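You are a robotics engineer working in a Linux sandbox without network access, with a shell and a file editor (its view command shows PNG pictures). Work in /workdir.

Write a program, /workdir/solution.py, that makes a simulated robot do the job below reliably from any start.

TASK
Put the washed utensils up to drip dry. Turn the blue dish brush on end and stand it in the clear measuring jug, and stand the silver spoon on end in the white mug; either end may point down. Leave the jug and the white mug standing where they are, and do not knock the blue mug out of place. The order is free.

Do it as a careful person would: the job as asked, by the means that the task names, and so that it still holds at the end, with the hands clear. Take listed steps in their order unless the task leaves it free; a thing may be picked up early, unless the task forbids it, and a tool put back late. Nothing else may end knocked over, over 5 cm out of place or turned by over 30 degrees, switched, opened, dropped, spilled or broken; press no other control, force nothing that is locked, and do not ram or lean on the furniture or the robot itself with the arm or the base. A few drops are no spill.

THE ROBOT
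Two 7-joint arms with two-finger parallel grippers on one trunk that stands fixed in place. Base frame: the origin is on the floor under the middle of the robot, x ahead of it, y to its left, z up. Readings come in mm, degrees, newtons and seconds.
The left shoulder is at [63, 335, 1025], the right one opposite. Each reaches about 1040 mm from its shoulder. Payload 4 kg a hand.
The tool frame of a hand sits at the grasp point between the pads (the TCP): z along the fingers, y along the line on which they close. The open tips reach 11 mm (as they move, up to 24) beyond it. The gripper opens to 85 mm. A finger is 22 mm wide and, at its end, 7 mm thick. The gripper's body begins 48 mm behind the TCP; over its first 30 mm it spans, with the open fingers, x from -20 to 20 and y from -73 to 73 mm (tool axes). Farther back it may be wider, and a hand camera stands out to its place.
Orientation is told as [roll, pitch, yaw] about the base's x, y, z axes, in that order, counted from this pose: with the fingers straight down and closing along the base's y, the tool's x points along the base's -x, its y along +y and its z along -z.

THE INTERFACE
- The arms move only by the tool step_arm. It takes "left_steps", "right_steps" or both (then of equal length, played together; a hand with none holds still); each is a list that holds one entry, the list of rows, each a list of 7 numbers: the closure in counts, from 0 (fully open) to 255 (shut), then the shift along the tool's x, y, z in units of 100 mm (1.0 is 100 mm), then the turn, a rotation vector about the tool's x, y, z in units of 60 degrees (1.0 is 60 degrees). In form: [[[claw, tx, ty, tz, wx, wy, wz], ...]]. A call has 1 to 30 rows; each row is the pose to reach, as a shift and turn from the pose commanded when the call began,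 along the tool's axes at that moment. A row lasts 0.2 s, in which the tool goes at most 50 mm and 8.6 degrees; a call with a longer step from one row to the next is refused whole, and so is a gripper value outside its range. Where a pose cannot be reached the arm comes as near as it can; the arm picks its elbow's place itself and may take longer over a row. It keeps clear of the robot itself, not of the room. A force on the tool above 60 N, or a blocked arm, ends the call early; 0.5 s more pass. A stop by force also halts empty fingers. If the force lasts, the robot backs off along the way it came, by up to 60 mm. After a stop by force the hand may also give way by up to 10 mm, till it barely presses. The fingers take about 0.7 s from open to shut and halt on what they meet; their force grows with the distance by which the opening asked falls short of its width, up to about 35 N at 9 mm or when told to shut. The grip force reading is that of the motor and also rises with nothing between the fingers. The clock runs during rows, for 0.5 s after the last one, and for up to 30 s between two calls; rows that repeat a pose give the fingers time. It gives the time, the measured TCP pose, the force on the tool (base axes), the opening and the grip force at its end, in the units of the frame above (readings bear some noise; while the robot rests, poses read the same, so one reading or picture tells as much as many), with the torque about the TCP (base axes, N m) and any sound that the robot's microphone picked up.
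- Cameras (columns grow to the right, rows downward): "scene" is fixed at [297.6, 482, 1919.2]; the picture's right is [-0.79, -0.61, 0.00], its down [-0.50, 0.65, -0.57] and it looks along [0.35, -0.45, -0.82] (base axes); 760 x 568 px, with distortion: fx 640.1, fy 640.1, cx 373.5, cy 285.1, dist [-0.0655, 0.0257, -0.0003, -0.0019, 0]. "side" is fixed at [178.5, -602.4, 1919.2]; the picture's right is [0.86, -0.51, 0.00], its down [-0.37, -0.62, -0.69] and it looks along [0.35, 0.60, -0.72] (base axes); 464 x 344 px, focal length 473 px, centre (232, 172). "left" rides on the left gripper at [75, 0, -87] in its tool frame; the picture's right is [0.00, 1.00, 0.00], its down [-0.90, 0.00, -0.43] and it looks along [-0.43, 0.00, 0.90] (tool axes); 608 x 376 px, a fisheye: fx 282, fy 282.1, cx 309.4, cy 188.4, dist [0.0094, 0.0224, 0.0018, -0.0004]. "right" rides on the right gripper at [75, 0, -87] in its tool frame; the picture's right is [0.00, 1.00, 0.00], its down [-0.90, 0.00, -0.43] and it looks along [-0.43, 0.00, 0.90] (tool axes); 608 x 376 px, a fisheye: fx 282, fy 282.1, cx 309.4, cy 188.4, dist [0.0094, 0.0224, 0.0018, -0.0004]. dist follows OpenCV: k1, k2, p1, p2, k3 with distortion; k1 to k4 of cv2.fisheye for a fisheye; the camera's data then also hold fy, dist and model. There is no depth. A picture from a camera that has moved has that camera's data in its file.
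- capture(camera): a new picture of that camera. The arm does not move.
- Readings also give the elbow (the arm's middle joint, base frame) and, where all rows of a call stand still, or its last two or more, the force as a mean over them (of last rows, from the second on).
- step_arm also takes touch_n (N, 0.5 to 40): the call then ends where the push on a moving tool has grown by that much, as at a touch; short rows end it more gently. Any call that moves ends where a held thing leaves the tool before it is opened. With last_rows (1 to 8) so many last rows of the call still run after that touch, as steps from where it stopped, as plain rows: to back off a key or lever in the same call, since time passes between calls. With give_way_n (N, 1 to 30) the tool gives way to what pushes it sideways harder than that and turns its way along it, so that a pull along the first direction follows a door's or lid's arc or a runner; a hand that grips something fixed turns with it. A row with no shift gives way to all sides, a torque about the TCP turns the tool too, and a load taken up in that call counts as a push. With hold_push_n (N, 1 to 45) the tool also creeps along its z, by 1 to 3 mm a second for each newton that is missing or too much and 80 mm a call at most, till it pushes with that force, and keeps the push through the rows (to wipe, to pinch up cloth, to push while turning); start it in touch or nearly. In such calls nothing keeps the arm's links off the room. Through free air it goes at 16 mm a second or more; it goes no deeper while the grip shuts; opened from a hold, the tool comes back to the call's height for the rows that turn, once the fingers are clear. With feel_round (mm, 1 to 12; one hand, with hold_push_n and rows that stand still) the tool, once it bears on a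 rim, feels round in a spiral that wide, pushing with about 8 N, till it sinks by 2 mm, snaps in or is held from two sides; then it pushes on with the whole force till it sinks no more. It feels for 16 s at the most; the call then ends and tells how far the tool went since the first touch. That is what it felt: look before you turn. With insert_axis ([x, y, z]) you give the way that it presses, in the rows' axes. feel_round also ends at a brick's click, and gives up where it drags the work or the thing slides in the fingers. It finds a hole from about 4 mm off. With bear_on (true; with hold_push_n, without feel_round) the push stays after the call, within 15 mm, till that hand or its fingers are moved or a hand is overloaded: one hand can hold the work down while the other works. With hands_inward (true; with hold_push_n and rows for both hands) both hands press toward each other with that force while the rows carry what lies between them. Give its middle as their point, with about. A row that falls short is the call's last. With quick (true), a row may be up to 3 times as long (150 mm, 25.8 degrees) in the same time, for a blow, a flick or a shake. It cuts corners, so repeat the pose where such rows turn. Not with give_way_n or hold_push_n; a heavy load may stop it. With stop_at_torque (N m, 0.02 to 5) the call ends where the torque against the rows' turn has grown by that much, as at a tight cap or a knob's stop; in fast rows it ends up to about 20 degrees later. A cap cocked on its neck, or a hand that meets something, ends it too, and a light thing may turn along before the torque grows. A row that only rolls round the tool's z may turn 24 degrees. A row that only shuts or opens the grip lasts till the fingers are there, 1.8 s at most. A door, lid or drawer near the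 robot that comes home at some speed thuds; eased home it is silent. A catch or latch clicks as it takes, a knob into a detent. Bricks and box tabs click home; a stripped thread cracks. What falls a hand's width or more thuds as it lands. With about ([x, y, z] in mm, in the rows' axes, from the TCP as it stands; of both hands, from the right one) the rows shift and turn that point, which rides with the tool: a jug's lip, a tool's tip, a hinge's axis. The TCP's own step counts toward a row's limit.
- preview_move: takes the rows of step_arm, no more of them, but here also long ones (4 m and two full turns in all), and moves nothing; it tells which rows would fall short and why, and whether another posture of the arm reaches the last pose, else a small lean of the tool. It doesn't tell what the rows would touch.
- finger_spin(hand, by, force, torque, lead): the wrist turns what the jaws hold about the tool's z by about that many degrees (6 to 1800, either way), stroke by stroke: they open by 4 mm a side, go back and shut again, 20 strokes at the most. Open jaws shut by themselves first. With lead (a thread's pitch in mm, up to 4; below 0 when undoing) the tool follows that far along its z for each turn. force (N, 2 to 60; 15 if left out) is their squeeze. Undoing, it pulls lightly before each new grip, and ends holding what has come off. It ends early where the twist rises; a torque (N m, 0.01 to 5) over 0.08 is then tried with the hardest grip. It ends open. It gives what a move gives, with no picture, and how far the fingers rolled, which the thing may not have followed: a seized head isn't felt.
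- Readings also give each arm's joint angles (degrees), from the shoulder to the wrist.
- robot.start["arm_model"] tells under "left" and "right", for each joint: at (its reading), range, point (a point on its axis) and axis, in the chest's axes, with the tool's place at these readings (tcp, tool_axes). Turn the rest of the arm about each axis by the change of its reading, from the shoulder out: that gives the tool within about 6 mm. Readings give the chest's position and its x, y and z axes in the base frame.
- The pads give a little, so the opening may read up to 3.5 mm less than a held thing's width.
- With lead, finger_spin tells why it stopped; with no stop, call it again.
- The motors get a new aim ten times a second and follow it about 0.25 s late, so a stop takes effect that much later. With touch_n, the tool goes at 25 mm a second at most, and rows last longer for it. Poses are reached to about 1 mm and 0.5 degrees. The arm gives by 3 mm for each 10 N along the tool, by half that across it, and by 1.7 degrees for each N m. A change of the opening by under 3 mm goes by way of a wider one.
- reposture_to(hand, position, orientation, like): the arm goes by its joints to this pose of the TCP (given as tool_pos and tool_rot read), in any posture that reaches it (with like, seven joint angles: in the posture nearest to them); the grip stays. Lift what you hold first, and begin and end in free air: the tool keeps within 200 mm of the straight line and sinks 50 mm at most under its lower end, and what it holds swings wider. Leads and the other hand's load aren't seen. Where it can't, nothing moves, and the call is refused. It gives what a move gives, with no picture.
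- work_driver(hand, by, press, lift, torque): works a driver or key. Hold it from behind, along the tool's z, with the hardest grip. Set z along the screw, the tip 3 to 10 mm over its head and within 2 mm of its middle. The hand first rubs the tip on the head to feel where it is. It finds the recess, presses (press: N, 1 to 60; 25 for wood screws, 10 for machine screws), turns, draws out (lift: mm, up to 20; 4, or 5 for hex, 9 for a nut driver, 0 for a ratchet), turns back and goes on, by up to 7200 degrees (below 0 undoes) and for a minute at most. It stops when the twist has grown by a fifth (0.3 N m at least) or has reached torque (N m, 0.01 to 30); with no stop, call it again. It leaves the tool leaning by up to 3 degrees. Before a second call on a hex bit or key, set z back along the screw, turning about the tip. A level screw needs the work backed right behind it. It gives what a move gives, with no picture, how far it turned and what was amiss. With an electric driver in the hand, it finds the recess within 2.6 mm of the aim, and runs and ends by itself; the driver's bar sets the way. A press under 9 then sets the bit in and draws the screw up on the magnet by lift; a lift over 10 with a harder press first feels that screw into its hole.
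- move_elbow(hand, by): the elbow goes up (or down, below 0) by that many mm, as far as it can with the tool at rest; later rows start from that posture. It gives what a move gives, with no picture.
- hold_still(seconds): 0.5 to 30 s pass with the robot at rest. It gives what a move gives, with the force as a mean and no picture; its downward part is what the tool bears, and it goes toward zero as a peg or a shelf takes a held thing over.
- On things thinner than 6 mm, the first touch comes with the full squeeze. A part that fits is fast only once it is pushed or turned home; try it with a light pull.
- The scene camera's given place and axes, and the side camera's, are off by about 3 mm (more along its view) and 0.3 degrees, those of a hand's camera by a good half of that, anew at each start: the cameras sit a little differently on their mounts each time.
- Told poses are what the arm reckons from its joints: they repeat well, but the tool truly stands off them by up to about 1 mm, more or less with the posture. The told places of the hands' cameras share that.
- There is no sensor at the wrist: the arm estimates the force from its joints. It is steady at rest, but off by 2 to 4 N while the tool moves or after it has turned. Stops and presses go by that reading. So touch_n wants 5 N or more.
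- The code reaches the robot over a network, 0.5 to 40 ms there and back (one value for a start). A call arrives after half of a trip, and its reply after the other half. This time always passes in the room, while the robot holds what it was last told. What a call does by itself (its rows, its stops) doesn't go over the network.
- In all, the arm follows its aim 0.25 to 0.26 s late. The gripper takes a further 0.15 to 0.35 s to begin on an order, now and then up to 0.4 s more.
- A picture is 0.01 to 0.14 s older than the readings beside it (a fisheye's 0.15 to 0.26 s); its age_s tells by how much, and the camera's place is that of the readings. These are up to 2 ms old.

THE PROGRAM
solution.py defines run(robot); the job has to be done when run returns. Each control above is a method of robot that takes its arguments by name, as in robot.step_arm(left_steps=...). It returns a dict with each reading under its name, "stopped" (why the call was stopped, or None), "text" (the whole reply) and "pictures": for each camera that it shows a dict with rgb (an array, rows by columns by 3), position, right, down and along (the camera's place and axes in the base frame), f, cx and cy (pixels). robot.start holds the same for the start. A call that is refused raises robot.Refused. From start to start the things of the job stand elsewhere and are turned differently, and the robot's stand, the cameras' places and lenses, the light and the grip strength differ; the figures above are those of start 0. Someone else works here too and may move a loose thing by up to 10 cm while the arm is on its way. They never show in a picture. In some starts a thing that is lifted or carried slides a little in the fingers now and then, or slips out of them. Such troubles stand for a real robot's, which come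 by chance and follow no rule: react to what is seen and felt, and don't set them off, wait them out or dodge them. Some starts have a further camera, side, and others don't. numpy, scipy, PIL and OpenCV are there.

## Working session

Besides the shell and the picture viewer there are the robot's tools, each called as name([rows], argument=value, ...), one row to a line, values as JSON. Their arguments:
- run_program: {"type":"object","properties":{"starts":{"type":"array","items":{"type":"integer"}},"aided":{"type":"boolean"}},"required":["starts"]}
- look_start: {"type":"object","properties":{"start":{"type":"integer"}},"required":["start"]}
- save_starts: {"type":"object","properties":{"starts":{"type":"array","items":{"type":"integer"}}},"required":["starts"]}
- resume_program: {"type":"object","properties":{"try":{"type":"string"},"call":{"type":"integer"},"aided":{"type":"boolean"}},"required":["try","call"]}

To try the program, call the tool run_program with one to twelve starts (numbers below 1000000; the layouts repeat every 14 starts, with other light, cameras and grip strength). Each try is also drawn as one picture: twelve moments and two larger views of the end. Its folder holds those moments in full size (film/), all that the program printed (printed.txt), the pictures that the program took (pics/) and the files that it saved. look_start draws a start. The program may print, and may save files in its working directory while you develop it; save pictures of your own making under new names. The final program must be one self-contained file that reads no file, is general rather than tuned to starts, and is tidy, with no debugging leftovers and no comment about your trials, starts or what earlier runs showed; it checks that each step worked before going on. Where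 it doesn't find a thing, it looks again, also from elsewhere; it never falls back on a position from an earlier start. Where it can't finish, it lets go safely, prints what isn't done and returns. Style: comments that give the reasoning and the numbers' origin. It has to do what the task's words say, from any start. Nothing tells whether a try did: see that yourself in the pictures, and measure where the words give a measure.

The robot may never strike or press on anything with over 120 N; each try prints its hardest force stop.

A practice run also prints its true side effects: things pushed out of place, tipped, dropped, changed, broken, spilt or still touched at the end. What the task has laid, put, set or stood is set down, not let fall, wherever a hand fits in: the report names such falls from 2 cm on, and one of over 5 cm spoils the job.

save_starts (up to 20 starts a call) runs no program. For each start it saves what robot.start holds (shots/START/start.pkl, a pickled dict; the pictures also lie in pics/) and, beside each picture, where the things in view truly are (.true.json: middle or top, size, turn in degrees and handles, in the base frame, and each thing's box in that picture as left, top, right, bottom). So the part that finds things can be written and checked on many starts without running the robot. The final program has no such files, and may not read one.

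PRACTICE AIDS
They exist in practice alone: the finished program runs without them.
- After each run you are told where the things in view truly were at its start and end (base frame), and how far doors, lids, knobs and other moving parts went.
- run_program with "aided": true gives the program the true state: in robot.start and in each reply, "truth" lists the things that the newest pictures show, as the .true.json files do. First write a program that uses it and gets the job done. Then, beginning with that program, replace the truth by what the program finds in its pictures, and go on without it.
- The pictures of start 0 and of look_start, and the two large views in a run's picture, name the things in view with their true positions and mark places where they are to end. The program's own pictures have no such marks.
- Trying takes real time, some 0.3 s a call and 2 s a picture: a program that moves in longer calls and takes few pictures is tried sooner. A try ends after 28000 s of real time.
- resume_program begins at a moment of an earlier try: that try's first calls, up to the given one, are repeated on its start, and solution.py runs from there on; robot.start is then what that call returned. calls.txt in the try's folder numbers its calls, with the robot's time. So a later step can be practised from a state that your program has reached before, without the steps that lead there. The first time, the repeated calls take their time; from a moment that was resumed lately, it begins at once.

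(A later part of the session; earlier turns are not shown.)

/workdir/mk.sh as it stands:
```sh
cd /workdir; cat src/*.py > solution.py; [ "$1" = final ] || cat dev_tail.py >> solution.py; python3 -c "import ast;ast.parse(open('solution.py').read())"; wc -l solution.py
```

```bash
cd /workdir; cat src/30_room.py src/40_plan.py
```

```text
# ---------------------------------------------------------------- room and free moves

USUAL_TOP = 900.0       # a kitchen counter's standard height, until this one's is measured
UNSEEN_HEIGHT = 255.0   # a kettle's; kept free over the counter until it has been surveyed


class Room:
    """What the arms must keep clear of: the counter, upright cylinders on it, a fence, each other."""

    def __init__(self, link):
        self.link = link
        self.top = USUAL_TOP
        self.counter = None
        self.vessels = {}                   # vessel: x, y and the direction of its handle
        self.posts = {}                     # thing: rows of x, y, radius, height over the counter
        self.fence = np.zeros((0, 3))       # outward normal and offset of each side

    def set_counter(self, counter):
        """The fence goes round the robot, the vessels and the wide part of the counter: wall and tap stay outside."""
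        self.counter = counter
        parts, _ = ndimage.label(rounded(counter.depth > 0, 60))
        wide = counter.plane[parts == np.bincount(parts.ravel(), parts.ravel() > 0).argmax()]
        discs = [arm.shoulder + 350 * RING for arm in self.link.arms]
        discs += [self.rim(vessel) + (vessel.rim_radius + 20) * RING for vessel in self.vessels]
        self.fence = ConvexHull(np.concatenate([wide, *discs])[:, :2]).equations

    def set_vessel(self, vessel, place):
        self.vessels[vessel] = place
        self.posts[vessel] = [(*(place + out * heading(place[2]))[:2], *size) for out, *size in vessel.posts]

    def set_lying(self, utensil, pose):
        centres = utensil.centres(*utensil.lying_frames(pose, 0.0))
        self.posts[utensil] = [(x, y, radius + 6, z + radius) for (x, y, z), radius in zip(centres, utensil.balls[:, 2])]

    def set_standing(self, utensil):
        """It may come to lean any way, its upper end up to 0.43 of its length off the vessel's axis."""
        length = np.ptp(utensil.spine[:, 0])
        self.posts[utensil] = [(*self.vessels[utensil.vessel][:2], 0.43 * length, length)]

    def rim(self, vessel):
        return at_height(self.vessels[vessel], self.top + vessel.height)

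    def gaps(self, centres, radii, skip=()):
        """Each ball's distance from the posts and the fence."""
        gap = np.full(centres.shape[:-1], 500.0)
        for thing, posts in self.posts.items():
            for x, y, radius, height in posts if thing not in skip else ():
                out = np.hypot(centres[..., 0] - x, centres[..., 1] - y) - radius
                over = centres[..., 2] - self.top - height
                gap = np.minimum(gap, np.where((out > 0) & (over > 0), np.hypot(out, over), np.maximum(out, over)))
        if len(self.fence):
            gap = np.minimum(gap, -(centres[..., :2] @ self.fence[:, :2].T + self.fence[:, 2]).max(-1))
        return gap - radii

    def arm_gap(self, arm, q, skip=(), tips_down=False, alone=False):
        """The least clearance of an arm in each posture; with tips_down the fingertips may reach the counter."""
        centres = arm.balls(q)
        over = centres[..., 2] - self.top - BALL_RADII
        over[..., :len(HAND_BALLS)] -= 0 if self.counter else UNSEEN_HEIGHT
        if tips_down:
            over[..., :TIP_BALLS] = np.inf
        gap = np.minimum(self.gaps(centres, BALL_RADII, skip), over).min(-1)
        if alone:
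            return gap
        # The controller keeps a berth of its own between the arms: 50 mm more stays out of it.
        other = self.link.other(arm)
        for centre, radius in zip(other.balls(other.joints), BALL_RADII):
            gap = np.minimum(gap, (norm(centres - centre) - BALL_RADII).min(-1) - radius - 50)
        return gap


ROUTE_GAP = 22.0        # covers the corners that the lagging arm cuts and the error of what was seen
WORK_GAP = 6.0          # the same for slow, straight moves
REACH_MISS = 3.0


@dataclass
class Route:
    places: np.ndarray
    rots: np.ndarray
    end: np.ndarray         # the posture that the arm really arrives in
    cost: float


def plan_route(room, arm, start, goal, load=None, skip=(), alone=False):
    """The cheapest clear Route between two postures, straight in the joints or by way of others, or None.

    load holds the balls (x, y, z, radius in the tool frame) of what the hand carries.
    """
    ends = np.array([start, goal])
    places, rots = arm.forward(ends)[:2]
    # Lifting is tried with the tool drawn toward the shoulder too, since the arm reaches less far up there.
    lifts = [height * UP + inward * unit((arm.shoulder - places) * [1, 1, 0])
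             for height, inward in ((0, 0), (60, 0), (120, 30), (200, 80))]
    raised = np.tile(ends, (len(lifts), 1, 1))
    for _ in range(12):
        raised = arm.step(raised, places + np.array(lifts), rots)[0]
    ways = [(u, v) for u in raised[:, 0] for v in raised[:3, 1]]
    for swerve in np.random.default_rng(0).normal(0, 0.25, (24, 7)):
        u, v = raised[len(ways) % 3 + 1, 0], raised[len(ways) % 2, 1]
        middle = np.clip((u + v) / 2 + swerve - [0, 0.15, 0, 0, 0, 0, 0], arm.low + 0.1, arm.high - 0.1)
        ways += [(u, middle), (middle, v)]
    corners = np.array([(start, u, v, goal) for u, v in ways])
    lengths = np.cumsum(norm(np.diff(corners, axis=1, prepend=corners[:, :1])) + 1e-6, 1)
    paths = np.array([[np.interp(np.linspace(0, 1, 49)[1:] * length[-1], length, joint) for joint in way.T]
                      for way, length in zip(corners, lengths)]).transpose(2, 0, 1)
    places, rots = arm.forward(paths)[:2]
    postures, miss = arm.track(start, places, rots)
    postures = np.concatenate([np.broadcast_to(start, postures[:1].shape), postures])
    all_places, all_rots = arm.forward(postures)[:2]
    gaps = room.arm_gap(arm, postures, skip, alone=alone)
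    cost = 0.5 * lengths[:, -1] + arm.strain(postures).max(0) + arm.strain(postures[-1])
    if load is not None:
        centres = all_places[:, :, None] + load[:, :3] @ transposed(all_rots)
        over = centres[..., 2] - room.top - load[:, 3]
        gaps = np.minimum(gaps, np.minimum(room.gaps(centres, load[:, 3], skip), over).min(-1))
        # Should it slip, it had better fall from low down, and onto the counter.
        off_counter = np.maximum(0, 50 - room.counter.inland(centres.mean(-2)))
        cost += (off_counter.max(0) + off_counter.mean(0)) / 15 + over.mean(-1).max(0) / 100
    # A tight place at either end may be left or entered, as long as the way there is no tighter.
    needed = np.minimum(gaps[0] + norm(all_places - all_places[0]) / 8,
                        np.maximum(gaps[-1], WORK_GAP) + norm(all_places - all_places[-1]) / 8)
    cost += np.maximum(0, 50 - gaps).mean(0) / 10
    cost[(miss > REACH_MISS) | (gaps < np.minimum(ROUTE_GAP, needed - 2)).any(0)] = np.inf
    best = np.argmin(cost)
    return Route(places[:, best], rots[:, best], postures[-1, best], cost[best]) if np.isfinite(cost[best]) else None


def camera_poses(eyes, target, upward):
    """Tool poses from which the hand's camera looks at a point, the picture's top toward upward."""
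    along = unit(target - eyes)
    right = unit(np.cross(along, upward))
    rots = np.stack([right, np.cross(along, right), along], -1) @ CAMERA_AXES
    rots = Rotation.from_matrix(rots).as_matrix()
    return eyes - rots @ CAMERA_PLACE, rots


def plan_view(room, arm, target, distance, turned=0.0, alone=True):
    """Postures from which an arm's camera sees a point well, the best first, each with its cost.

    The best eye is steep over the point and on the shoulder's side of it, swung round by turned.
    """
    outward = bearing(target - arm.shoulder)
    swing, tilt, stretch, roll = (v.ravel() for v in np.meshgrid(
        np.radians(np.arange(-90, 91, 30)), np.radians([12, 25, 38, 52]), [1, 1.25, 1.6, 2.1], np.radians([-30, 0, 30])))
    rays = heading(outward + swing) * np.sin(tilt)[:, None] - np.cos(tilt)[:, None] * UP
    eyes = target - rays * distance * stretch[:, None]
    q, miss = arm.solve(*camera_poses(eyes, target, heading(outward + swing / 2 + roll) + 0.5 * UP))
    gap = room.arm_gap(arm, q, alone=alone)
    cost = (4 * (stretch - 1) + 2 * np.abs(tilt - 0.35) + 0.8 * np.abs(swing - turned) + 0.4 * np.abs(roll)
            + 3 * arm.strain(q) + np.maximum(0, 60 - gap) / 20)
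    cost[(miss > 1) | (gap < ROUTE_GAP + 5)] = np.inf
    return [(cost[i], arm, q[i]) for i in np.argsort(cost)[:6] if np.isfinite(cost[i])]


# ---------------------------------------------------------------- planning a pick and a stand

GRIP_OPENING = 44.0     # 10 mm to spare on each side of the brush's handle
TIP_GAP = 0.8           # between the shut fingertips and the counter
POISE = 55.0            # the hand waits this far over its grip for a last look
LIFT = 35.0             # and lifts by this much before it sets off
HOVER = 28.0            # the lower end waits this far over the rim


@dataclass
class Hold:
    """How a utensil lies in the tool frame. The arrays have a leading axis, for many candidates."""
    origin: np.ndarray
    axes: np.ndarray
    grip: np.ndarray        # x of the grip on the utensil
    end: np.ndarray         # 1 if the head is to go down, else -1

    def pick(self, index):
        return Hold(self.origin[index], self.axes[index], self.grip[index], self.end[index])

    def load(self, utensil):
        """The first candidate's balls, as plan_route takes them."""
        return np.column_stack([utensil.centres(self.origin[0], self.axes[0]), utensil.balls[:, 2]])

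    def foot(self, utensil):
        """The centre and radius of the ball at the lower end, and the direction to it from the grip."""
        x, z, radius = utensil.balls[np.where(self.end > 0, -1, 0)].T
        centre = np.column_stack([x, 0 * x, z])
        return self.origin + rotate(self.axes, centre), radius, rotate(self.axes, unit(centre - utensil.point(self.grip)))


@dataclass
class Way:
    """A way to take a utensil."""
    cost: float
    arm: Arm
    grip: np.ndarray        # a row of grip_table
    poised: np.ndarray      # the posture over it
    spot: np.ndarray = None     # a pose to lay it in, if it can't be stood from where it lies


def grip_table(utensil, grips, tilts):
    """Rows of x on the utensil, the end that goes down, the fingers' tilt toward it, side and cost.

    side is 1 with the hand's camera toward that end, else -1.
    """
    return np.array([(x, end, np.radians(tilt), side, cost + 0.3 * rank + utensil.blind_cost * (side < 0))
                     for x, end, cost in grips for rank, tilt in enumerate(tilts) for side in (1, -1)])


def fingertip_drop(tilt, reach=TIP_REACH):
    """How far the fingers' lowest corner lies under the TCP."""
    return reach * np.cos(tilt) + FINGER_HALF_WIDTH * np.abs(np.sin(tilt))


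def grip_poses(utensil, lying, top, grips):
    """Tool poses that take a lying utensil across its handle, and the holds they give."""
    count = max(lying.size // 4, grips.size // 5)
    origins, axes = utensil.lying_frames(np.broadcast_to(lying, (count, 4)), top)
    grip, end, tilt, side, _ = np.broadcast_to(grips, (count, 5)).T
    forward = end[:, None] * heading(bearing(rotate(axes, utensil.tangent(grip))))
    cos, sin = np.cos(tilt)[:, None], np.sin(tilt)[:, None]
    z, x = sin * forward - cos * UP, side[:, None] * (cos * forward + sin * UP)
    rots = np.stack([x, np.cross(z, x), z], -1)
    points = origins + rotate(axes, utensil.point(grip))
    # The fingertips end just over the counter, unless the handle would then lie behind the TCP.
    places = points - z * np.maximum(top + TIP_GAP + fingertip_drop(tilt) - points[:, 2], 0)[:, None] / cos
    return places, rots, Hold(rotate(transposed(rots), origins - places), transposed(rots) @ axes, grip, end)


def reach_costs(room, arm, utensil, lying, grips, start=None):
    """For lying poses and grips: the postures poised over them, those after the lift, and the costs."""
    places, rots, _ = grip_poses(utensil, lying, room.top, grips)
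    start = arm.solve(places + POISE * UP, rots)[0] if start is None else start
    way = places + np.array([POISE, LIFT, 15, -4, LIFT])[:, None, None] * UP
    postures, miss = arm.track(start, way, np.stack([rots] * len(way)))
    gaps = room.arm_gap(arm, postures, skip=(utensil,), tips_down=True, alone=True).min(0)
    return postures[0], postures[-1], work_cost(arm, postures, miss, gaps)


def work_cost(arm, postures, miss, gaps):
    """Infinite where it can't be done. Joints near their ends and narrow gaps leave nothing for corrections."""
    cost = 3 * arm.strain(postures).max(0) + np.maximum(0, 30 - gaps) / 8
    return np.where((miss < REACH_MISS) & (gaps > WORK_GAP), cost, np.inf)


def hover_poses(room, utensil, hold, azimuth):
    """Tool poses with the utensil upright over its vessel and the fingers pointing along azimuth."""
    foot, radius, down = hold.foot(utensil)
    ahead = unit(UP - down * down[:, 2:])           # the tool's z, square to the utensil
    away = heading(azimuth)
    rots = (np.stack([away, np.cross(-UP, away), np.broadcast_to(-UP, away.shape)], -1)
            @ np.stack([ahead, np.cross(down, ahead), down], -2))
    return room.rim(utensil.vessel) + (HOVER + radius[:, None]) * UP - rotate(rots, foot), rots


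def lean_path(utensil, hold, places, rots):
    """Tip a standing utensil away from the hand, its lower end staying where it is."""
    foot = hold.foot(utensil)[0]
    hinge = unit(np.cross(UP, rots[..., 2]))
    leaned = turn(hinge * utensil.lean * np.linspace(0, 1, 4)[1:, None, None]) @ rots
    return places + rotate(rots, foot) - rotate(leaned, foot), leaned


def back_off_path(place, rot):
    """Draw the open fingers off the utensil, then rise."""
    return np.stack([place - 35 * rot[..., 2], place - 70 * rot[..., 2] + 25 * UP]), np.stack([rot, rot])


def stand_cost(room, arm, utensil, hold, q, alone=True):
    """What it costs to go down from hovering postures, lean and back off."""
    vessel = utensil.vessel
    places, rots = arm.forward(q)[:2]
    down = places - np.linspace(0, HOVER + vessel.height - vessel.floor, 6)[:, None, None] * UP, np.stack([rots] * 6)
    lean = lean_path(utensil, hold, down[0][-1], rots)
    back = back_off_path(lean[0][-1], lean[1][-1])
    postures, miss = arm.track(q, *(np.concatenate(parts) for parts in zip(down, lean, back)))
    return work_cost(arm, postures, miss, room.arm_gap(arm, postures, (utensil,), alone=alone).min(0))


def hover_choices(room, arm, utensil, holds):
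    """For each hold: the hovering postures from all sides, and their costs."""
    azimuths = bearing(room.rim(utensil.vessel) - arm.shoulder) + np.radians(np.arange(-120, 121, 10))
    count = len(holds.grip)
    holds = holds.pick(np.repeat(np.arange(count), len(azimuths)))
    q, miss = arm.solve(*hover_poses(room, utensil, holds, np.tile(azimuths, count)))
    cost = np.where(miss < 1, stand_cost(room, arm, utensil, holds, q), np.inf)
    return q.reshape(count, -1, 7), cost.reshape(count, -1)


def cheapest(costs, count):
    """The indices of the lowest finite costs."""
    order = np.argsort(costs)[:count]
    return order[np.isfinite(costs[order])]


def plan_carry(room, arm, utensil, hold, start, spot=None, grip=None):
    """A Route for a held utensil to a hover from which it can be stood, or to over a spot; else None."""
    load = hold.load(utensil)
    if spot is not None:
        route = plan_route(room, arm, start, reach_costs(room, arm, utensil, spot, grip)[1][0], load, (utensil,))
        return route if route and np.isfinite(reach_costs(room, arm, utensil, spot, grip, route.end)[2][0]) else None
    (goals,), (costs,) = hover_choices(room, arm, utensil, hold)
    routes = []
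    for i in cheapest(costs + 0.5 * norm(goals - start), 6):
        route = plan_route(room, arm, start, goals[i], load, (utensil,))
        if route:
            route.cost += stand_cost(room, arm, utensil, hold, route.end[None])[0]
            routes += [route] if np.isfinite(route.cost) else []
        if len(routes) == 2:
            break
    return min(routes, key=lambda route: route.cost, default=None)


def free_spots(room, utensil, roll):
    """Poses in which the utensil would lie wholly on the counter, with room round it."""
    places = room.counter.places(40, 50)
    index, yaw = grid(np.arange(len(places)), np.radians(np.arange(0, 360, 30))).T
    spots = np.column_stack([places[index.astype(int)], yaw, np.full(len(yaw), roll)])
    centres = utensil.centres(*utensil.lying_frames(spots, room.top))
    gaps = np.minimum(room.gaps(centres, utensil.balls[:, 2], (utensil,)), room.counter.inland(centres))
    return spots[gaps.min(1) > 35]


def plan_relays(room, utensil, lying, standing):
    """Ways to lay the utensil where it can be taken better. standing: for each arm, grips and their costs."""
    spots = free_spots(room, utensil, lying[3])
    if not len(spots):
        return []
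    onward = np.full(len(spots), np.inf)
    for arm, grips, costs in standing:
        for side in (1, -1):
            for i in cheapest(np.where(grips[:, 3] == side, costs, np.inf), 2):
                onward = np.minimum(onward, costs[i] + reach_costs(room, arm, utensil, spots, grips[i])[2])
    # A short way leaves it less time to slip, and mid-counter it is safest from being pushed off.
    onward += lying_apart(spots, lying) / 300 + np.maximum(0, 130 - room.counter.inland(spots)) / 100
    best = cheapest(onward, 150)
    grips = grip_table(utensil, [(x, 1, 0.0) for x in utensil.other_grips], (0, 15, -15, 30, -30))
    ways = []
    for arm in room.link.arms if len(best) else ():
        poised, lifted, costs = reach_costs(room, arm, utensil, lying, grips)
        costs += grips[:, 4]
        for i in cheapest(costs, 4):
            _, there, laying = reach_costs(room, arm, utensil, spots[best], grips[i])
            # A second pick is a second chance for things to go wrong: 3 more.
            totals = 3 + costs[i] + 0.3 * norm(there - lifted[i]) + laying + onward[best]
            ways += [Way(totals[k], arm, grips[i], poised[i], spots[best[k]]) for k in cheapest(totals, 2)]
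    return ways


def plan_ways(room, utensil, lying):
    """Ways to take a lying utensil, the best first."""
    grips = grip_table(utensil, utensil.grips, utensil.tilts)
    holds = grip_poses(utensil, lying, room.top, grips)[2]
    ways, standing = [], []
    for arm in room.link.arms:
        poised, lifted, costs = reach_costs(room, arm, utensil, lying, grips)
        hovering, stand_costs = hover_choices(room, arm, utensil, holds)
        costs += grips[:, 4] + (stand_costs + 0.5 * norm(hovering - lifted[:, None])).min(1)
        ways += [Way(costs[i], arm, grips[i], poised[i]) for i in cheapest(costs, 6)]
        standing.append((arm, grips, grips[:, 4] + stand_costs.min(1)))
    # Laying it elsewhere first hardly ever costs under 7, so that is only worked out when needed.
    yield from sorted((way for way in ways if way.cost < 7), key=lambda way: way.cost)
    others = [way for way in ways if way.cost >= 7] + plan_relays(room, utensil, lying, standing)
    yield from sorted(others, key=lambda way: way.cost)
```

```bash
cd /workdir; cat src/90_job.py; cat dev_tail.py; cat lib.py par.sh t5.py sub.py
```

```text
# ---------------------------------------------------------------- looking round

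SURVEY_RANGE = 470.0    # from here a hand's camera takes in the whole counter
CLOSE_RANGE = 290.0     # and from here a pixel is a millimetre
SWINGS = (0.0, 0.8, -0.8, 0.4, -0.4)    # the sides from which a place is looked at, one after another


def go(stopped):
    if stopped:
        raise Setback(stopped)


class Lookout:
    """Moves the hands' cameras about and keeps the room up to date."""

    def __init__(self, link, room):
        self.link, self.room = link, room
        scene = link.latest["pictures"]["scene"]
        eye, along = np.array(scene["position"]), np.array(scene["along"])
        self.middle = eye + along * (room.top - eye[2]) / along[2]     # the scene camera is aimed at the work
        self.lying = {}                                                # utensil: the pose in which it was last seen

    def travel(self, arm, goal):
        route = plan_route(self.room, arm, arm.joints, goal)
        if route:
            go(arm.follow(route.places, route.rots))
        return route is not None

    def park(self, *arms):
        """High before its own shoulder, a hand is out of the way and still sees the counter."""
        for arm in arms:
            eye = arm.shoulder + [330, 50 * np.sign(arm.shoulder[1]), 400]
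            places, rots = camera_poses(eye[None], eye + (self.middle - eye) * [0.45, 0.45, 1], [1, 0, 0.5])
            if norm(arm.pose[0] - places[0]) > 30:
                self.travel(arm, arm.solve(places, rots)[0][0])

    def aim(self, target, distance, swing=0.0, only=None):
        """Bring a hand's camera to bear on a point: the better placed one, or only this one. Gives its arm, or None."""
        choices = [choice for arm in ([only] if only else self.link.arms)
                   for choice in plan_view(self.room, arm, target, distance, swing, alone=not only)]
        for _, arm, posture in sorted(choices, key=lambda choice: choice[0]):
            if not only:
                self.park(self.link.other(arm))
            if self.travel(arm, posture):
                return arm
        return None

    def views(self, *arms, fixed=True):
        # The arm lags by 0.25 s and a picture may be as old again.
        self.link.call("hold_still", seconds=0.5)
        cameras = [arm.name for arm in arms if arm] + (self.link.fixed_cameras if fixed else [])
        return [View(self.link, camera, self.link.robot.capture(camera=camera)["pictures"][camera]) for camera in cameras]

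    def survey(self):
        """Measure the counter and find all that is on it, looking from more sides while a vessel is missing."""
        room, arms = self.room, self.link.arms
        self.park(*arms)
        views = self.views(*arms, fixed=False)
        self.middle[2] = measure_top(views, self.middle)
        self.middle[:2] = Counter(views, self.middle).places(10, 10).mean(0)
        for swings in ((-0.8, 0.8), (0.0,), (-1.4, 1.4)):
            for arm in arms:
                for swing in swings:
                    if self.aim(self.middle, SURVEY_RANGE, swing, arm):
                        views += self.views(arm, fixed=False)
                self.park(arm)
            room.top = self.middle[2] = measure_top(views, self.middle)
            counter = Counter(views, self.middle)
            # A vessel hides the counter round it, so it may stand well outside the part that was mapped.
            found = [vessel for vessel in VESSELS if self.sight_vessel(vessel, views, counter.places(7, -160))]
            missing = [vessel.name for vessel in (JUG, WHITE_MUG, BLUE_MUG) if vessel not in found]
            if not missing:
                room.set_counter(counter)
                for utensil in (BRUSH, SPOON):
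                    self.sight_lying(utensil, views)
                return
        raise Setback(f"the {' and the '.join(missing)} could not be found")

    def sight_vessel(self, vessel, views, places, to_beat=0.0):
        """Seek a vessel at these places, and take it into the room if it shows well enough."""
        for other, place in self.room.vessels.items():
            if other is not vessel:
                places = places[norm(places - place[:2]) > other.foot_radius + vessel.foot_radius - 15]
        axis, score = find_vessel(vessel, views, self.room.top, places)
        if score < max(vessel.least_score, to_beat):
            return False
        angle, lead = find_handle(vessel, views, self.room.top, axis)
        known = self.room.vessels.get(vessel)
        if known is not None and (lead < 0.14 or norm(axis - known[:2]) < 15):
            angle = known[2]
        self.room.set_vessel(vessel, np.append(axis, angle))
        return True

    def near(self, vessel, least=0.0, most=115.0):
        """Places round where a vessel was last seen; someone may have moved it by up to 100 mm."""
        steps = grid(*[np.arange(-most, most + 1, 5)] * 2)
        return self.room.vessels[vessel][:2] + steps[(norm(steps) >= least) & (norm(steps) <= most)]

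    def vessels_moved(self, views):
        """Follow any vessel that shows clearly better elsewhere than where it was."""
        moved = False
        for vessel in (JUG, WHITE_MUG, BLUE_MUG):
            staying = find_vessel(vessel, views, self.room.top, self.near(vessel, most=10))[1]
            moved |= self.sight_vessel(vessel, views, self.near(vessel, least=15), to_beat=staying + 0.15)
        return moved

    def locate_vessel(self, vessel):
        for swing in SWINGS[:3]:
            arm = self.aim(self.room.rim(vessel) - vessel.height / 2 * UP, CLOSE_RANGE, swing)
            if self.sight_vessel(vessel, self.views(arm, fixed=not arm), self.near(vessel)):
                return
        raise Setback(f"the {vessel.name} is not to be seen")

    def masked(self, utensil, views):
        """The glaze of mugs and kettle has glints and edges much like a spoon's."""
        if utensil.look == "blue":
            return views
        solids = [solid for vessel, place in self.room.vessels.items() if vessel.look != "clear"
                  for solid in vessel_solids(vessel, self.room.top, place)]
        return [view.without(solids) for view in views]

    def sight_lying(self, utensil, views):
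        """Take the best place for a lying utensil into the room; gives its score."""
        self.lying[utensil], score = find_lying(utensil, self.masked(utensil, views), self.room.top, self.room.counter,
                                                self.lying.get(utensil))
        self.room.set_lying(utensil, self.lying[utensil])
        return score

    def locate(self, utensil):
        """Look closely where a utensil last lay, then at each best hint in turn. Gives the score, or 0."""
        earlier = []
        for count, swing in enumerate(SWINGS):
            target = at_height(self.lying[utensil], self.room.top)
            self.aim(target, CLOSE_RANGE, swing)
            views = self.views(*self.link.arms)
            self.vessels_moved(views)
            score = self.sight_lying(utensil, views + earlier)
            # What shows from several sides needn't show as well: it may lie askew or on the sink's rim.
            if score > utensil.least_score * (1 - 0.08 * count) and norm(self.lying[utensil][:2] - target[:2]) < 130:
                return score
            earlier = [min(views, key=lambda view: norm(view.eye - target))] + earlier[:1]
        return 0.0

    def stands(self, utensil):
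        """Whether it is seen standing in its vessel."""
        vessel, views = utensil.vessel, []
        for swing in SWINGS[1:3]:
            arm = self.aim(self.room.rim(vessel), CLOSE_RANGE, swing)
            views += self.views(arm, fixed=not views)
            self.vessels_moved(views)
            masked, axis = self.masked(utensil, views), self.room.vessels[vessel]
            ends = {end for _, end, _ in utensil.grips}
            if max(find_standing(utensil, masked, self.room.top, axis, end)[2] for end in ends) > 0.33:
                return True
        return False


# ---------------------------------------------------------------- handling

class Errand:
    """Taking a utensil once, to stand it or to lay it where it can be taken better."""

    def __init__(self, lookout, utensil, fussy):
        self.lookout, self.link, self.room = lookout, lookout.link, lookout.room
        self.utensil, self.fussy = utensil, fussy
        self.way = self.arm = self.hold = None
        self.trail = []         # the tool's poses since it took hold

    def run(self):
        """Tells whether the utensil was stood, rather than laid."""
        self.approach()
        try:
            self.take()
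            self.carry()
            if self.way.spot is None:
                self.stand()
            else:
                self.lay()
        except (Setback, self.link.robot.Refused):
            self.let_go()
            raise
        return self.way.spot is None

    def approach(self):
        """Poise a hand over the utensil, by a way that has been worked out to its end."""
        room, utensil, lying = self.room, self.utensil, self.lookout.lying[self.utensil]
        for way in islice(plan_ways(room, utensil, lying), 20):
            self.lookout.park(self.link.other(way.arm))
            route = plan_route(room, way.arm, way.arm.joints, way.poised)
            if route is None:
                continue
            _, lifted, cost = reach_costs(room, way.arm, utensil, lying, way.grip, route.end)
            hold = grip_poses(utensil, lying, room.top, way.grip)[2]
            if np.isfinite(cost[0]) and plan_carry(room, way.arm, utensil, hold, lifted[0], way.spot, way.grip):
                self.way, self.arm = way, way.arm
                return go(way.arm.follow(route.places, route.rots))
        raise Setback(f"neither arm has a clear way to the {utensil.name}")

    def take(self):
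        lookout, room, utensil, arm = self.lookout, self.room, self.utensil, self.arm
        views, expected = lookout.views(arm), lookout.lying[utensil]
        if lookout.vessels_moved(views):
            raise Setback("a vessel has been moved")
        if lookout.sight_lying(utensil, views) < 0.6 * utensil.least_score or lying_apart(lookout.lying[utensil], expected) > 20:
            raise Setback(f"the {utensil.name} is no longer where it was")
        places, rots, self.hold = grip_poses(utensil, lookout.lying[utensil], room.top, self.way.grip)
        arm.set_opening(GRIP_OPENING)
        go(arm.follow(places + POISE * UP, rots, 0.4))
        # Pictures give the counter's height to about 10 mm, the fingertips to 1. Half open they are 2 mm shorter.
        height, drop = places[0, 2] - room.top, fingertip_drop(self.way.grip[2], TIP_REACH - 2)
        top = arm.pose[0][2] - drop if arm.feel_down(POISE + height - drop + 20) else room.top
        if top > room.top + 12:
            raise Setback(f"a finger came down on something beside the {utensil.name}")
        go(arm.shift((top + height - arm.pose[0][2]) * UP))
        arm.set_opening(0)
        # The width tells whether it is the place on the handle that was meant, unless the utensil has rolled over.
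        leeway = 3 if self.fussy and lookout.lying[utensil][3] == 0 else 11
        if not arm.holding or abs(arm.opening - utensil.width(self.way.grip[0])) > leeway:
            raise Setback(f"the fingers closed to {arm.opening:.0f} mm, which is not the {utensil.name}'s handle")
        if room.counter.inland(places[0]) > 20:
            room.top = top
        self.trail = [arm.pose]
        del room.posts[utensil]
        self.move([arm.pose[0] + LIFT * UP], [arm.pose[1]], 0.3)

    def move(self, places, rots, pace):
        self.trail += zip(places, rots)
        stopped = self.arm.follow(places, rots, pace)
        self.check_grip()
        go(stopped)

    def check_grip(self):
        if not self.arm.holding:
            raise Setback(f"the {self.utensil.name} slipped out of the fingers")

    def carry(self):
        self.lookout.park(self.link.other(self.arm))
        route = plan_carry(self.room, self.arm, self.utensil, self.hold, self.arm.joints, self.way.spot, self.way.grip)
        if route is None:
            raise Setback(f"there is no clear way on with the {self.utensil.name}")
        self.move(route.places, route.rots, 0.7)

    def lay(self):
        self.arm.feel_down(LIFT)
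        self.lookout.lying[self.utensil] = self.way.spot
        self.trail = []
        self.let_go()

    def line_up(self):
        """Measure how the utensil really lies in the fingers, and bring it over the vessel's middle.

        Tells whether that took so small a move that it needs no further look.
        """
        lookout, room, utensil, arm, hold = self.lookout, self.room, self.utensil, self.arm, self.hold
        other = self.link.other(arm)
        lookout.aim(room.rim(utensil.vessel), CLOSE_RANGE + 40, only=other)
        views = lookout.views(arm, other)
        self.check_grip()
        lookout.vessels_moved(views)
        place, rot = arm.pose
        expected = place + rot @ hold.origin[0], rot @ hold.axes[0], hold.grip[0], rot[:, 1]
        # The cameras disagree by more than a spoon's handle is wide, so the hand's own goes first.
        origin, axes, score = find_held(utensil, views[:1], *expected) if utensil.look == "chrome" else (None, None, 0)
        if score < 0.55:
            origin, axes, score = find_held(utensil, views, *expected)
        if score > utensil.least_score:
            hold = self.hold = Hold((origin - place)[None] @ rot, rot.T @ axes[None], hold.grip, hold.end)
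        places, rots = hover_poses(room, utensil, hold, bearing(rot[None, :, 2]))
        postures, miss = arm.track(arm.joints, places[None], rots[None])
        if norm(places[0] - place) > 50 or miss[0] > REACH_MISS or np.isinf(stand_cost(room, arm, utensil, hold, postures[0])[0]):
            self.carry()
            return False
        if np.isinf(stand_cost(room, arm, utensil, hold, postures[0], alone=False)[0]):
            lookout.park(other)
        self.move(places, rots, 0.3)
        return True

    def lower(self):
        """Go down into the vessel; tells whether the utensil came to rest on its bottom. If not, it rises again."""
        arm, vessel = self.arm, self.utensil.vessel
        hovering, depth = arm.pose[0], HOVER + vessel.height - vessel.floor
        # The lower end's place is known to 5 mm or so, and it may still slide by 15.
        touched = arm.feel_down(depth + 20)
        self.check_grip()
        if touched and hovering[2] - arm.pose[0][2] > depth - 25:
            if not self.lookout.vessels_moved(self.lookout.views(self.link.other(arm))):
                return True
        go(arm.shift(hovering - arm.pose[0], 0.3))
        return False

    def stand(self):
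        utensil, arm = self.utensil, self.arm
        if not any(self.line_up() and self.lower() for _ in range(4)):
            raise Setback(f"the {utensil.name} would not go into the {utensil.vessel.name}")
        # Leant nearly against the rim, it has no way left to fall when the fingers open.
        place, rot = arm.pose
        places, rots = lean_path(utensil, self.hold, place[None] + 2 * UP, rot[None])
        self.trail = []
        arm.follow(places[:, 0], rots[:, 0], 0.4)
        arm.set_opening(GRIP_OPENING)
        self.room.set_standing(utensil)
        go(arm.follow(*back_off_path(*arm.pose), 0.4))
        arm.set_opening(FULL_OPENING)

    def let_go(self):
        """Take what is still held back the way it came and set it down; then open and rise."""
        lookout, arm = self.lookout, self.arm
        if self.trail and arm.holding:
            lookout.park(self.link.other(arm))
            places, rots = (np.array(part) for part in zip(*self.trail))
            back = slice(max(1, norm(places - arm.pose[0]).argmin()), 0, -1)
            arm.follow(places[back], rots[back], 0.6)
            arm.feel_down(arm.pose[0][2] - places[0, 2])
        if self.trail:
            lookout.lying[self.utensil] = np.append(arm.pose[0][:2], lookout.lying[self.utensil][2:])
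        self.room.posts.pop(self.utensil, None)
        if arm.claw:
            arm.set_opening(GRIP_OPENING)
            arm.shift(POISE * UP)
            arm.set_opening(FULL_OPENING)


# ---------------------------------------------------------------- the job

def put_up(lookout, utensil, fussy):
    """One go at a utensil; tells whether it then stands in its vessel."""
    lookout.locate_vessel(utensil.vessel)
    if lookout.locate(utensil) and not Errand(lookout, utensil, fussy).run():
        return False
    if lookout.stands(utensil):
        return True
    raise Setback(f"the {utensil.name} is seen neither on the counter nor in the {utensil.vessel.name}")


def run(robot):
    link = Link(robot)
    room = Room(link)
    lookout = Lookout(link, room)
    # The brush goes first: the jug is reached over the mugs, where a standing spoon would be in the way.
    setbacks = {BRUSH: 0, SPOON: 0}
    for _ in range(24):
        if not setbacks:
            break
        utensil = min(setbacks, key=lambda utensil: setbacks[utensil] // 4)
        try:
            if not room.counter:
                lookout.survey()
            if put_up(lookout, utensil, fussy=setbacks[utensil] < 2):
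                print(f"The {utensil.name} stands in the {utensil.vessel.name}.")
                del setbacks[utensil]
        except (Setback, robot.Refused) as setback:
            print(f"Setback: {setback}")
            setbacks[utensil] += 1
    try:
        lookout.park(*link.arms)
    except (Setback, robot.Refused) as setback:
        print(f"The arms could not be parked: {setback}")
    for utensil in setbacks:
        print(f"Not done: the {utensil.name} is not seen standing in the {utensil.vessel.name}.")


# ======== development logging only
import pickle, sys
_L=[]; _T={}; _say=[]
def say(*a): print('  ',*a)
def _truth(r,room):
    for t in r.get('truth',[]):
        n=t['name']
        if n=='mug':
            ms=[x for x in r['truth'] if x['name']=='mug']
            if 'white mug' not in _T:
                sp=[x for x in r['truth'] if x['name']=='spoon']
                if len(ms)==2 and sp: ms.sort(key=lambda m:norm(np.array(m['centre'])-sp[0]['centre'])); _T['white mug'],_T['blue mug']=ms
                continue
            n=min(('white mug','blue mug'),key=lambda m:norm(np.array(_T[m]['centre'])-t['centre']))
        _T[n]=t
def _axis(v):
    t=_T.get(v.name); return None if t is None else (np.array(t['centre'])-{JUG:15,KETTLE:28}.get(v,19)*heading(np.radians(t['yaw'])))[:2]
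def _wrap(owner,name,after):
    f=getattr(owner,name) if owner else globals()[name]
    def g(*a,**k):
        r=f(*a,**k); after(r,*a,**k); return r
    setattr(owner,name,g) if owner else globals().__setitem__(name,g)
def _views(self,*arms,fixed=True):
    self.link.call("hold_still", seconds=0.5); pics={}
    for c in [arm.name for arm in arms if arm] + (self.link.fixed_cameras if fixed else []):
        r=self.link.robot.capture(camera=c); _truth(r,self.room); pics[c]=r['pictures'][c]
    _L.append(dict(tag=sys._getframe(1).f_code.co_name,pics=pics,truth=dict(_T),latest={k:v for k,v in self.link.latest.items() if k not in('pictures','truth')},
        vessels={v.name:p for v,p in self.room.vessels.items()},top=self.room.top,lying={u.name:p for u,p in self.lying.items()}))
    return [View(self.link,c,p) for c,p in pics.items()]
Lookout.views=_views
def _err(u,o,R):
    t=_T.get(u.name); return '' if t is None else 'e%.0f'%norm(o+R[:,2]*t['size'][2]/2-t['centre'])
def _n(): return '#%d'%(len(_L)-1)
def _sv(ok,self,v,views,places,to_beat=0):
    a=_axis(v)
    if ok and to_beat: say(_n(),'MOVED',v.name,self.room.vessels[v].round())
    if ok and a is not None and norm(a-self.room.vessels[v][:2])>(6 if v is not KETTLE else 20): say(_n(),'vessel err',v.name,(self.room.vessels[v][:2]-a).round())
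    if not ok and not to_beat: say(_n(),'no',v.name)
_wrap(Lookout,'sight_vessel',_sv)
def _note(s): _say.append(s)
def _flush():
    if _say: say(' '.join(_say)); _say.clear()
_wrap(None,'find_lying',lambda r,u,V,top,*a:_note('%s%s %.2f%s'%(_n(),u.name[0],r[1],_err(u,*u.lying_frames(r[0],910.))+('r%.0f'%np.degrees(r[0][3]) if r[0][3] else ''))))
def _fh(r,u,V,o,R,*a):
    _note('%sheld%d %.2f%s d%.0f/%.0f'%(_n(),len(V),r[2],_err(u,r[0],r[1]),norm(r[0]-o),np.degrees(norm(turn_vector(R.T@r[1])))))
_wrap(None,'find_held',_fh)
_wrap(None,'find_standing',lambda r,u,V,top,ax,end:_note('%sst%+d %.2f'%(_n(),end,r[2])))
_wrap(Errand,'approach',lambda r,s:_note('WAY %.1f%s x%d t%.0f s%d%s'%(s.way.cost,s.arm.name[0],s.way.grip[0],np.degrees(s.way.grip[2]),s.way.grip[3],'' if s.way.spot is None else ' RELAY')))
_wrap(Errand,'take',lambda r,s:_note('top%.1f w%.1f'%(s.room.top,s.arm.opening)))
_fd=Arm.feel_down
def _feel(self,d):
    z=self.pose[0][2]; r=_fd(self,d); _note('%s%.0f'%('touch' if r else 'free',z-self.pose[0][2]-d)); return r
Arm.feel_down=_feel
_wrap(Arm,'follow',lambda r,*a,**k:r and 'touch_n' not in k and _note('STOP '+r[:60]))
_wrap(Lookout,'travel',lambda r,s,arm,g:r or _note('noroute'+arm.name[0]))
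_wrap(Lookout,'aim',lambda r,*a,**k:r or _note('noaim'))
_wrap(Lookout,'survey',lambda r,s:_note('top%.0f'%s.room.top))
_pu=put_up
def put_up(lo,*a,**k):
    try: return _pu(lo,*a,**k)
    finally: _note('t%.0f'%lo.link.latest['time']); _flush()
_run=run
def run(robot):
    _truth(robot.start,None)
    try: _run(robot)
    finally: _flush(); pickle.dump(_L,open('data.pkl','wb'))
import pickle,glob,time,sys
from mont import montage
for f in sorted(glob.glob('src/*.py')):
    if not f.startswith('src/9'): exec(compile(open(f).read(),f,'exec'))
class Rb: start=pickle.load(open('shots/0/start.pkl','rb'))
LINK=Link(Rb)
def runs(pat='runs/01[2-4]_start*/data.pkl',only=None):
    for f in sorted(glob.glob(pat),key=lambda f:int(f.split('start')[1].split('/')[0])):
        n=int(f.split('start')[1].split('/')[0])
        if only is None or n in only: yield n,pickle.load(open(f,'rb'))
def views(s,cams=None):
    LINK.latest=s['latest']; out=[]
    for c,p in s['pics'].items():
        if cams is None or c in cams:
            v=View(LINK,c,p); v.rgb=p['rgb']; out.append(v)
    return out
def g8(a,lo,hi): return np.clip((a-lo)/(hi-lo)*255,0,255).astype(np.uint8)
HANDS=('left','right')
export OMP_NUM_THREADS=1 OPENBLAS_NUM_THREADS=1; (timeout 570 python3 $1 "range(22)" > v/o1 2>&1 &  timeout 570 python3 $1 "range(22,9999)" > v/o2 2>&1; wait); cat v/o1 v/o2
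from lib import *
import itertools
def build(n,d):
    V=[v for s in d[:5] if s['tag'] in('park','survey') for v in views(s)]; T=d[0]['truth']; LINK.latest=d[0]['latest']
    mid=np.mean([T[k]['centre'] for k in('dish brush','blue mug','measuring jug')],0); mid[2]=912
    C=Counter(V,mid); room=Room(LINK); room.top=910
    for v in (JUG,WHITE_MUG,BLUE_MUG): room.set_vessel(v,np.array([*T[v.name]['axis_at'][:2],np.radians(T[v.name]['yaw'])]))
    p,sc=find_vessel(KETTLE,V,910,C.places(8,-200)); room.set_vessel(KETTLE,np.array([*p,find_handle(KETTLE,V,910,p)[0]]))
    room.set_counter(C); L={u:np.array([*T[u.name]['centre'][:2],np.radians(T[u.name]['yaw'])]) for u in(BRUSH,SPOON)}
    for u in L: room.set_lying(u,L[u])
    return room,L
if __name__=='__main__':
  for n,d in runs(only=eval(sys.argv[1])):
    room,L=build(n,d)
    for u in(BRUSH,SPOON):
        t0=time.time(); out=''
        for w in itertools.islice(plan_ways(room,u,L[u]),3):
            _,lifted,c=reach_costs(room,w.arm,u,L[u],w.grip); r=plan_carry(room,w.arm,u,grip_poses(u,L[u],910,w.grip)[2],lifted[0],w.spot,w.grip)
            out+=' | %.1f%s x%d t%.0f s%d %s/%.1f'%(w.cost,w.arm.name[0],w.grip[0],np.degrees(w.grip[2]),w.grip[3],'' if w.spot is None else 'RELAY %d %d %d'%(*w.spot[:2],np.degrees(w.spot[2])),getattr(r,'cost',99))
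        print(n,u.name[:5],'%.0fs'%(time.time()-t0),out,flush=True); room.set_standing(u)
def sub(f,a,b,n=1):
    f='/workdir/src/'+f; s=open(f).read(); assert s.count(a)==n,(f,a,s.count(a)); open(f,'w').write(s.replace(a,b))
def cut(f,a,b,new):
    f='/workdir/src/'+f; s=open(f).read(); i=s.index(a); j=s.index(b,i) if b else len(s); open(f,'w').write(s[:i]+new+s[j:])
```

```bash
cd /workdir; sh mk.sh
```

```text
1604 solution.py
```

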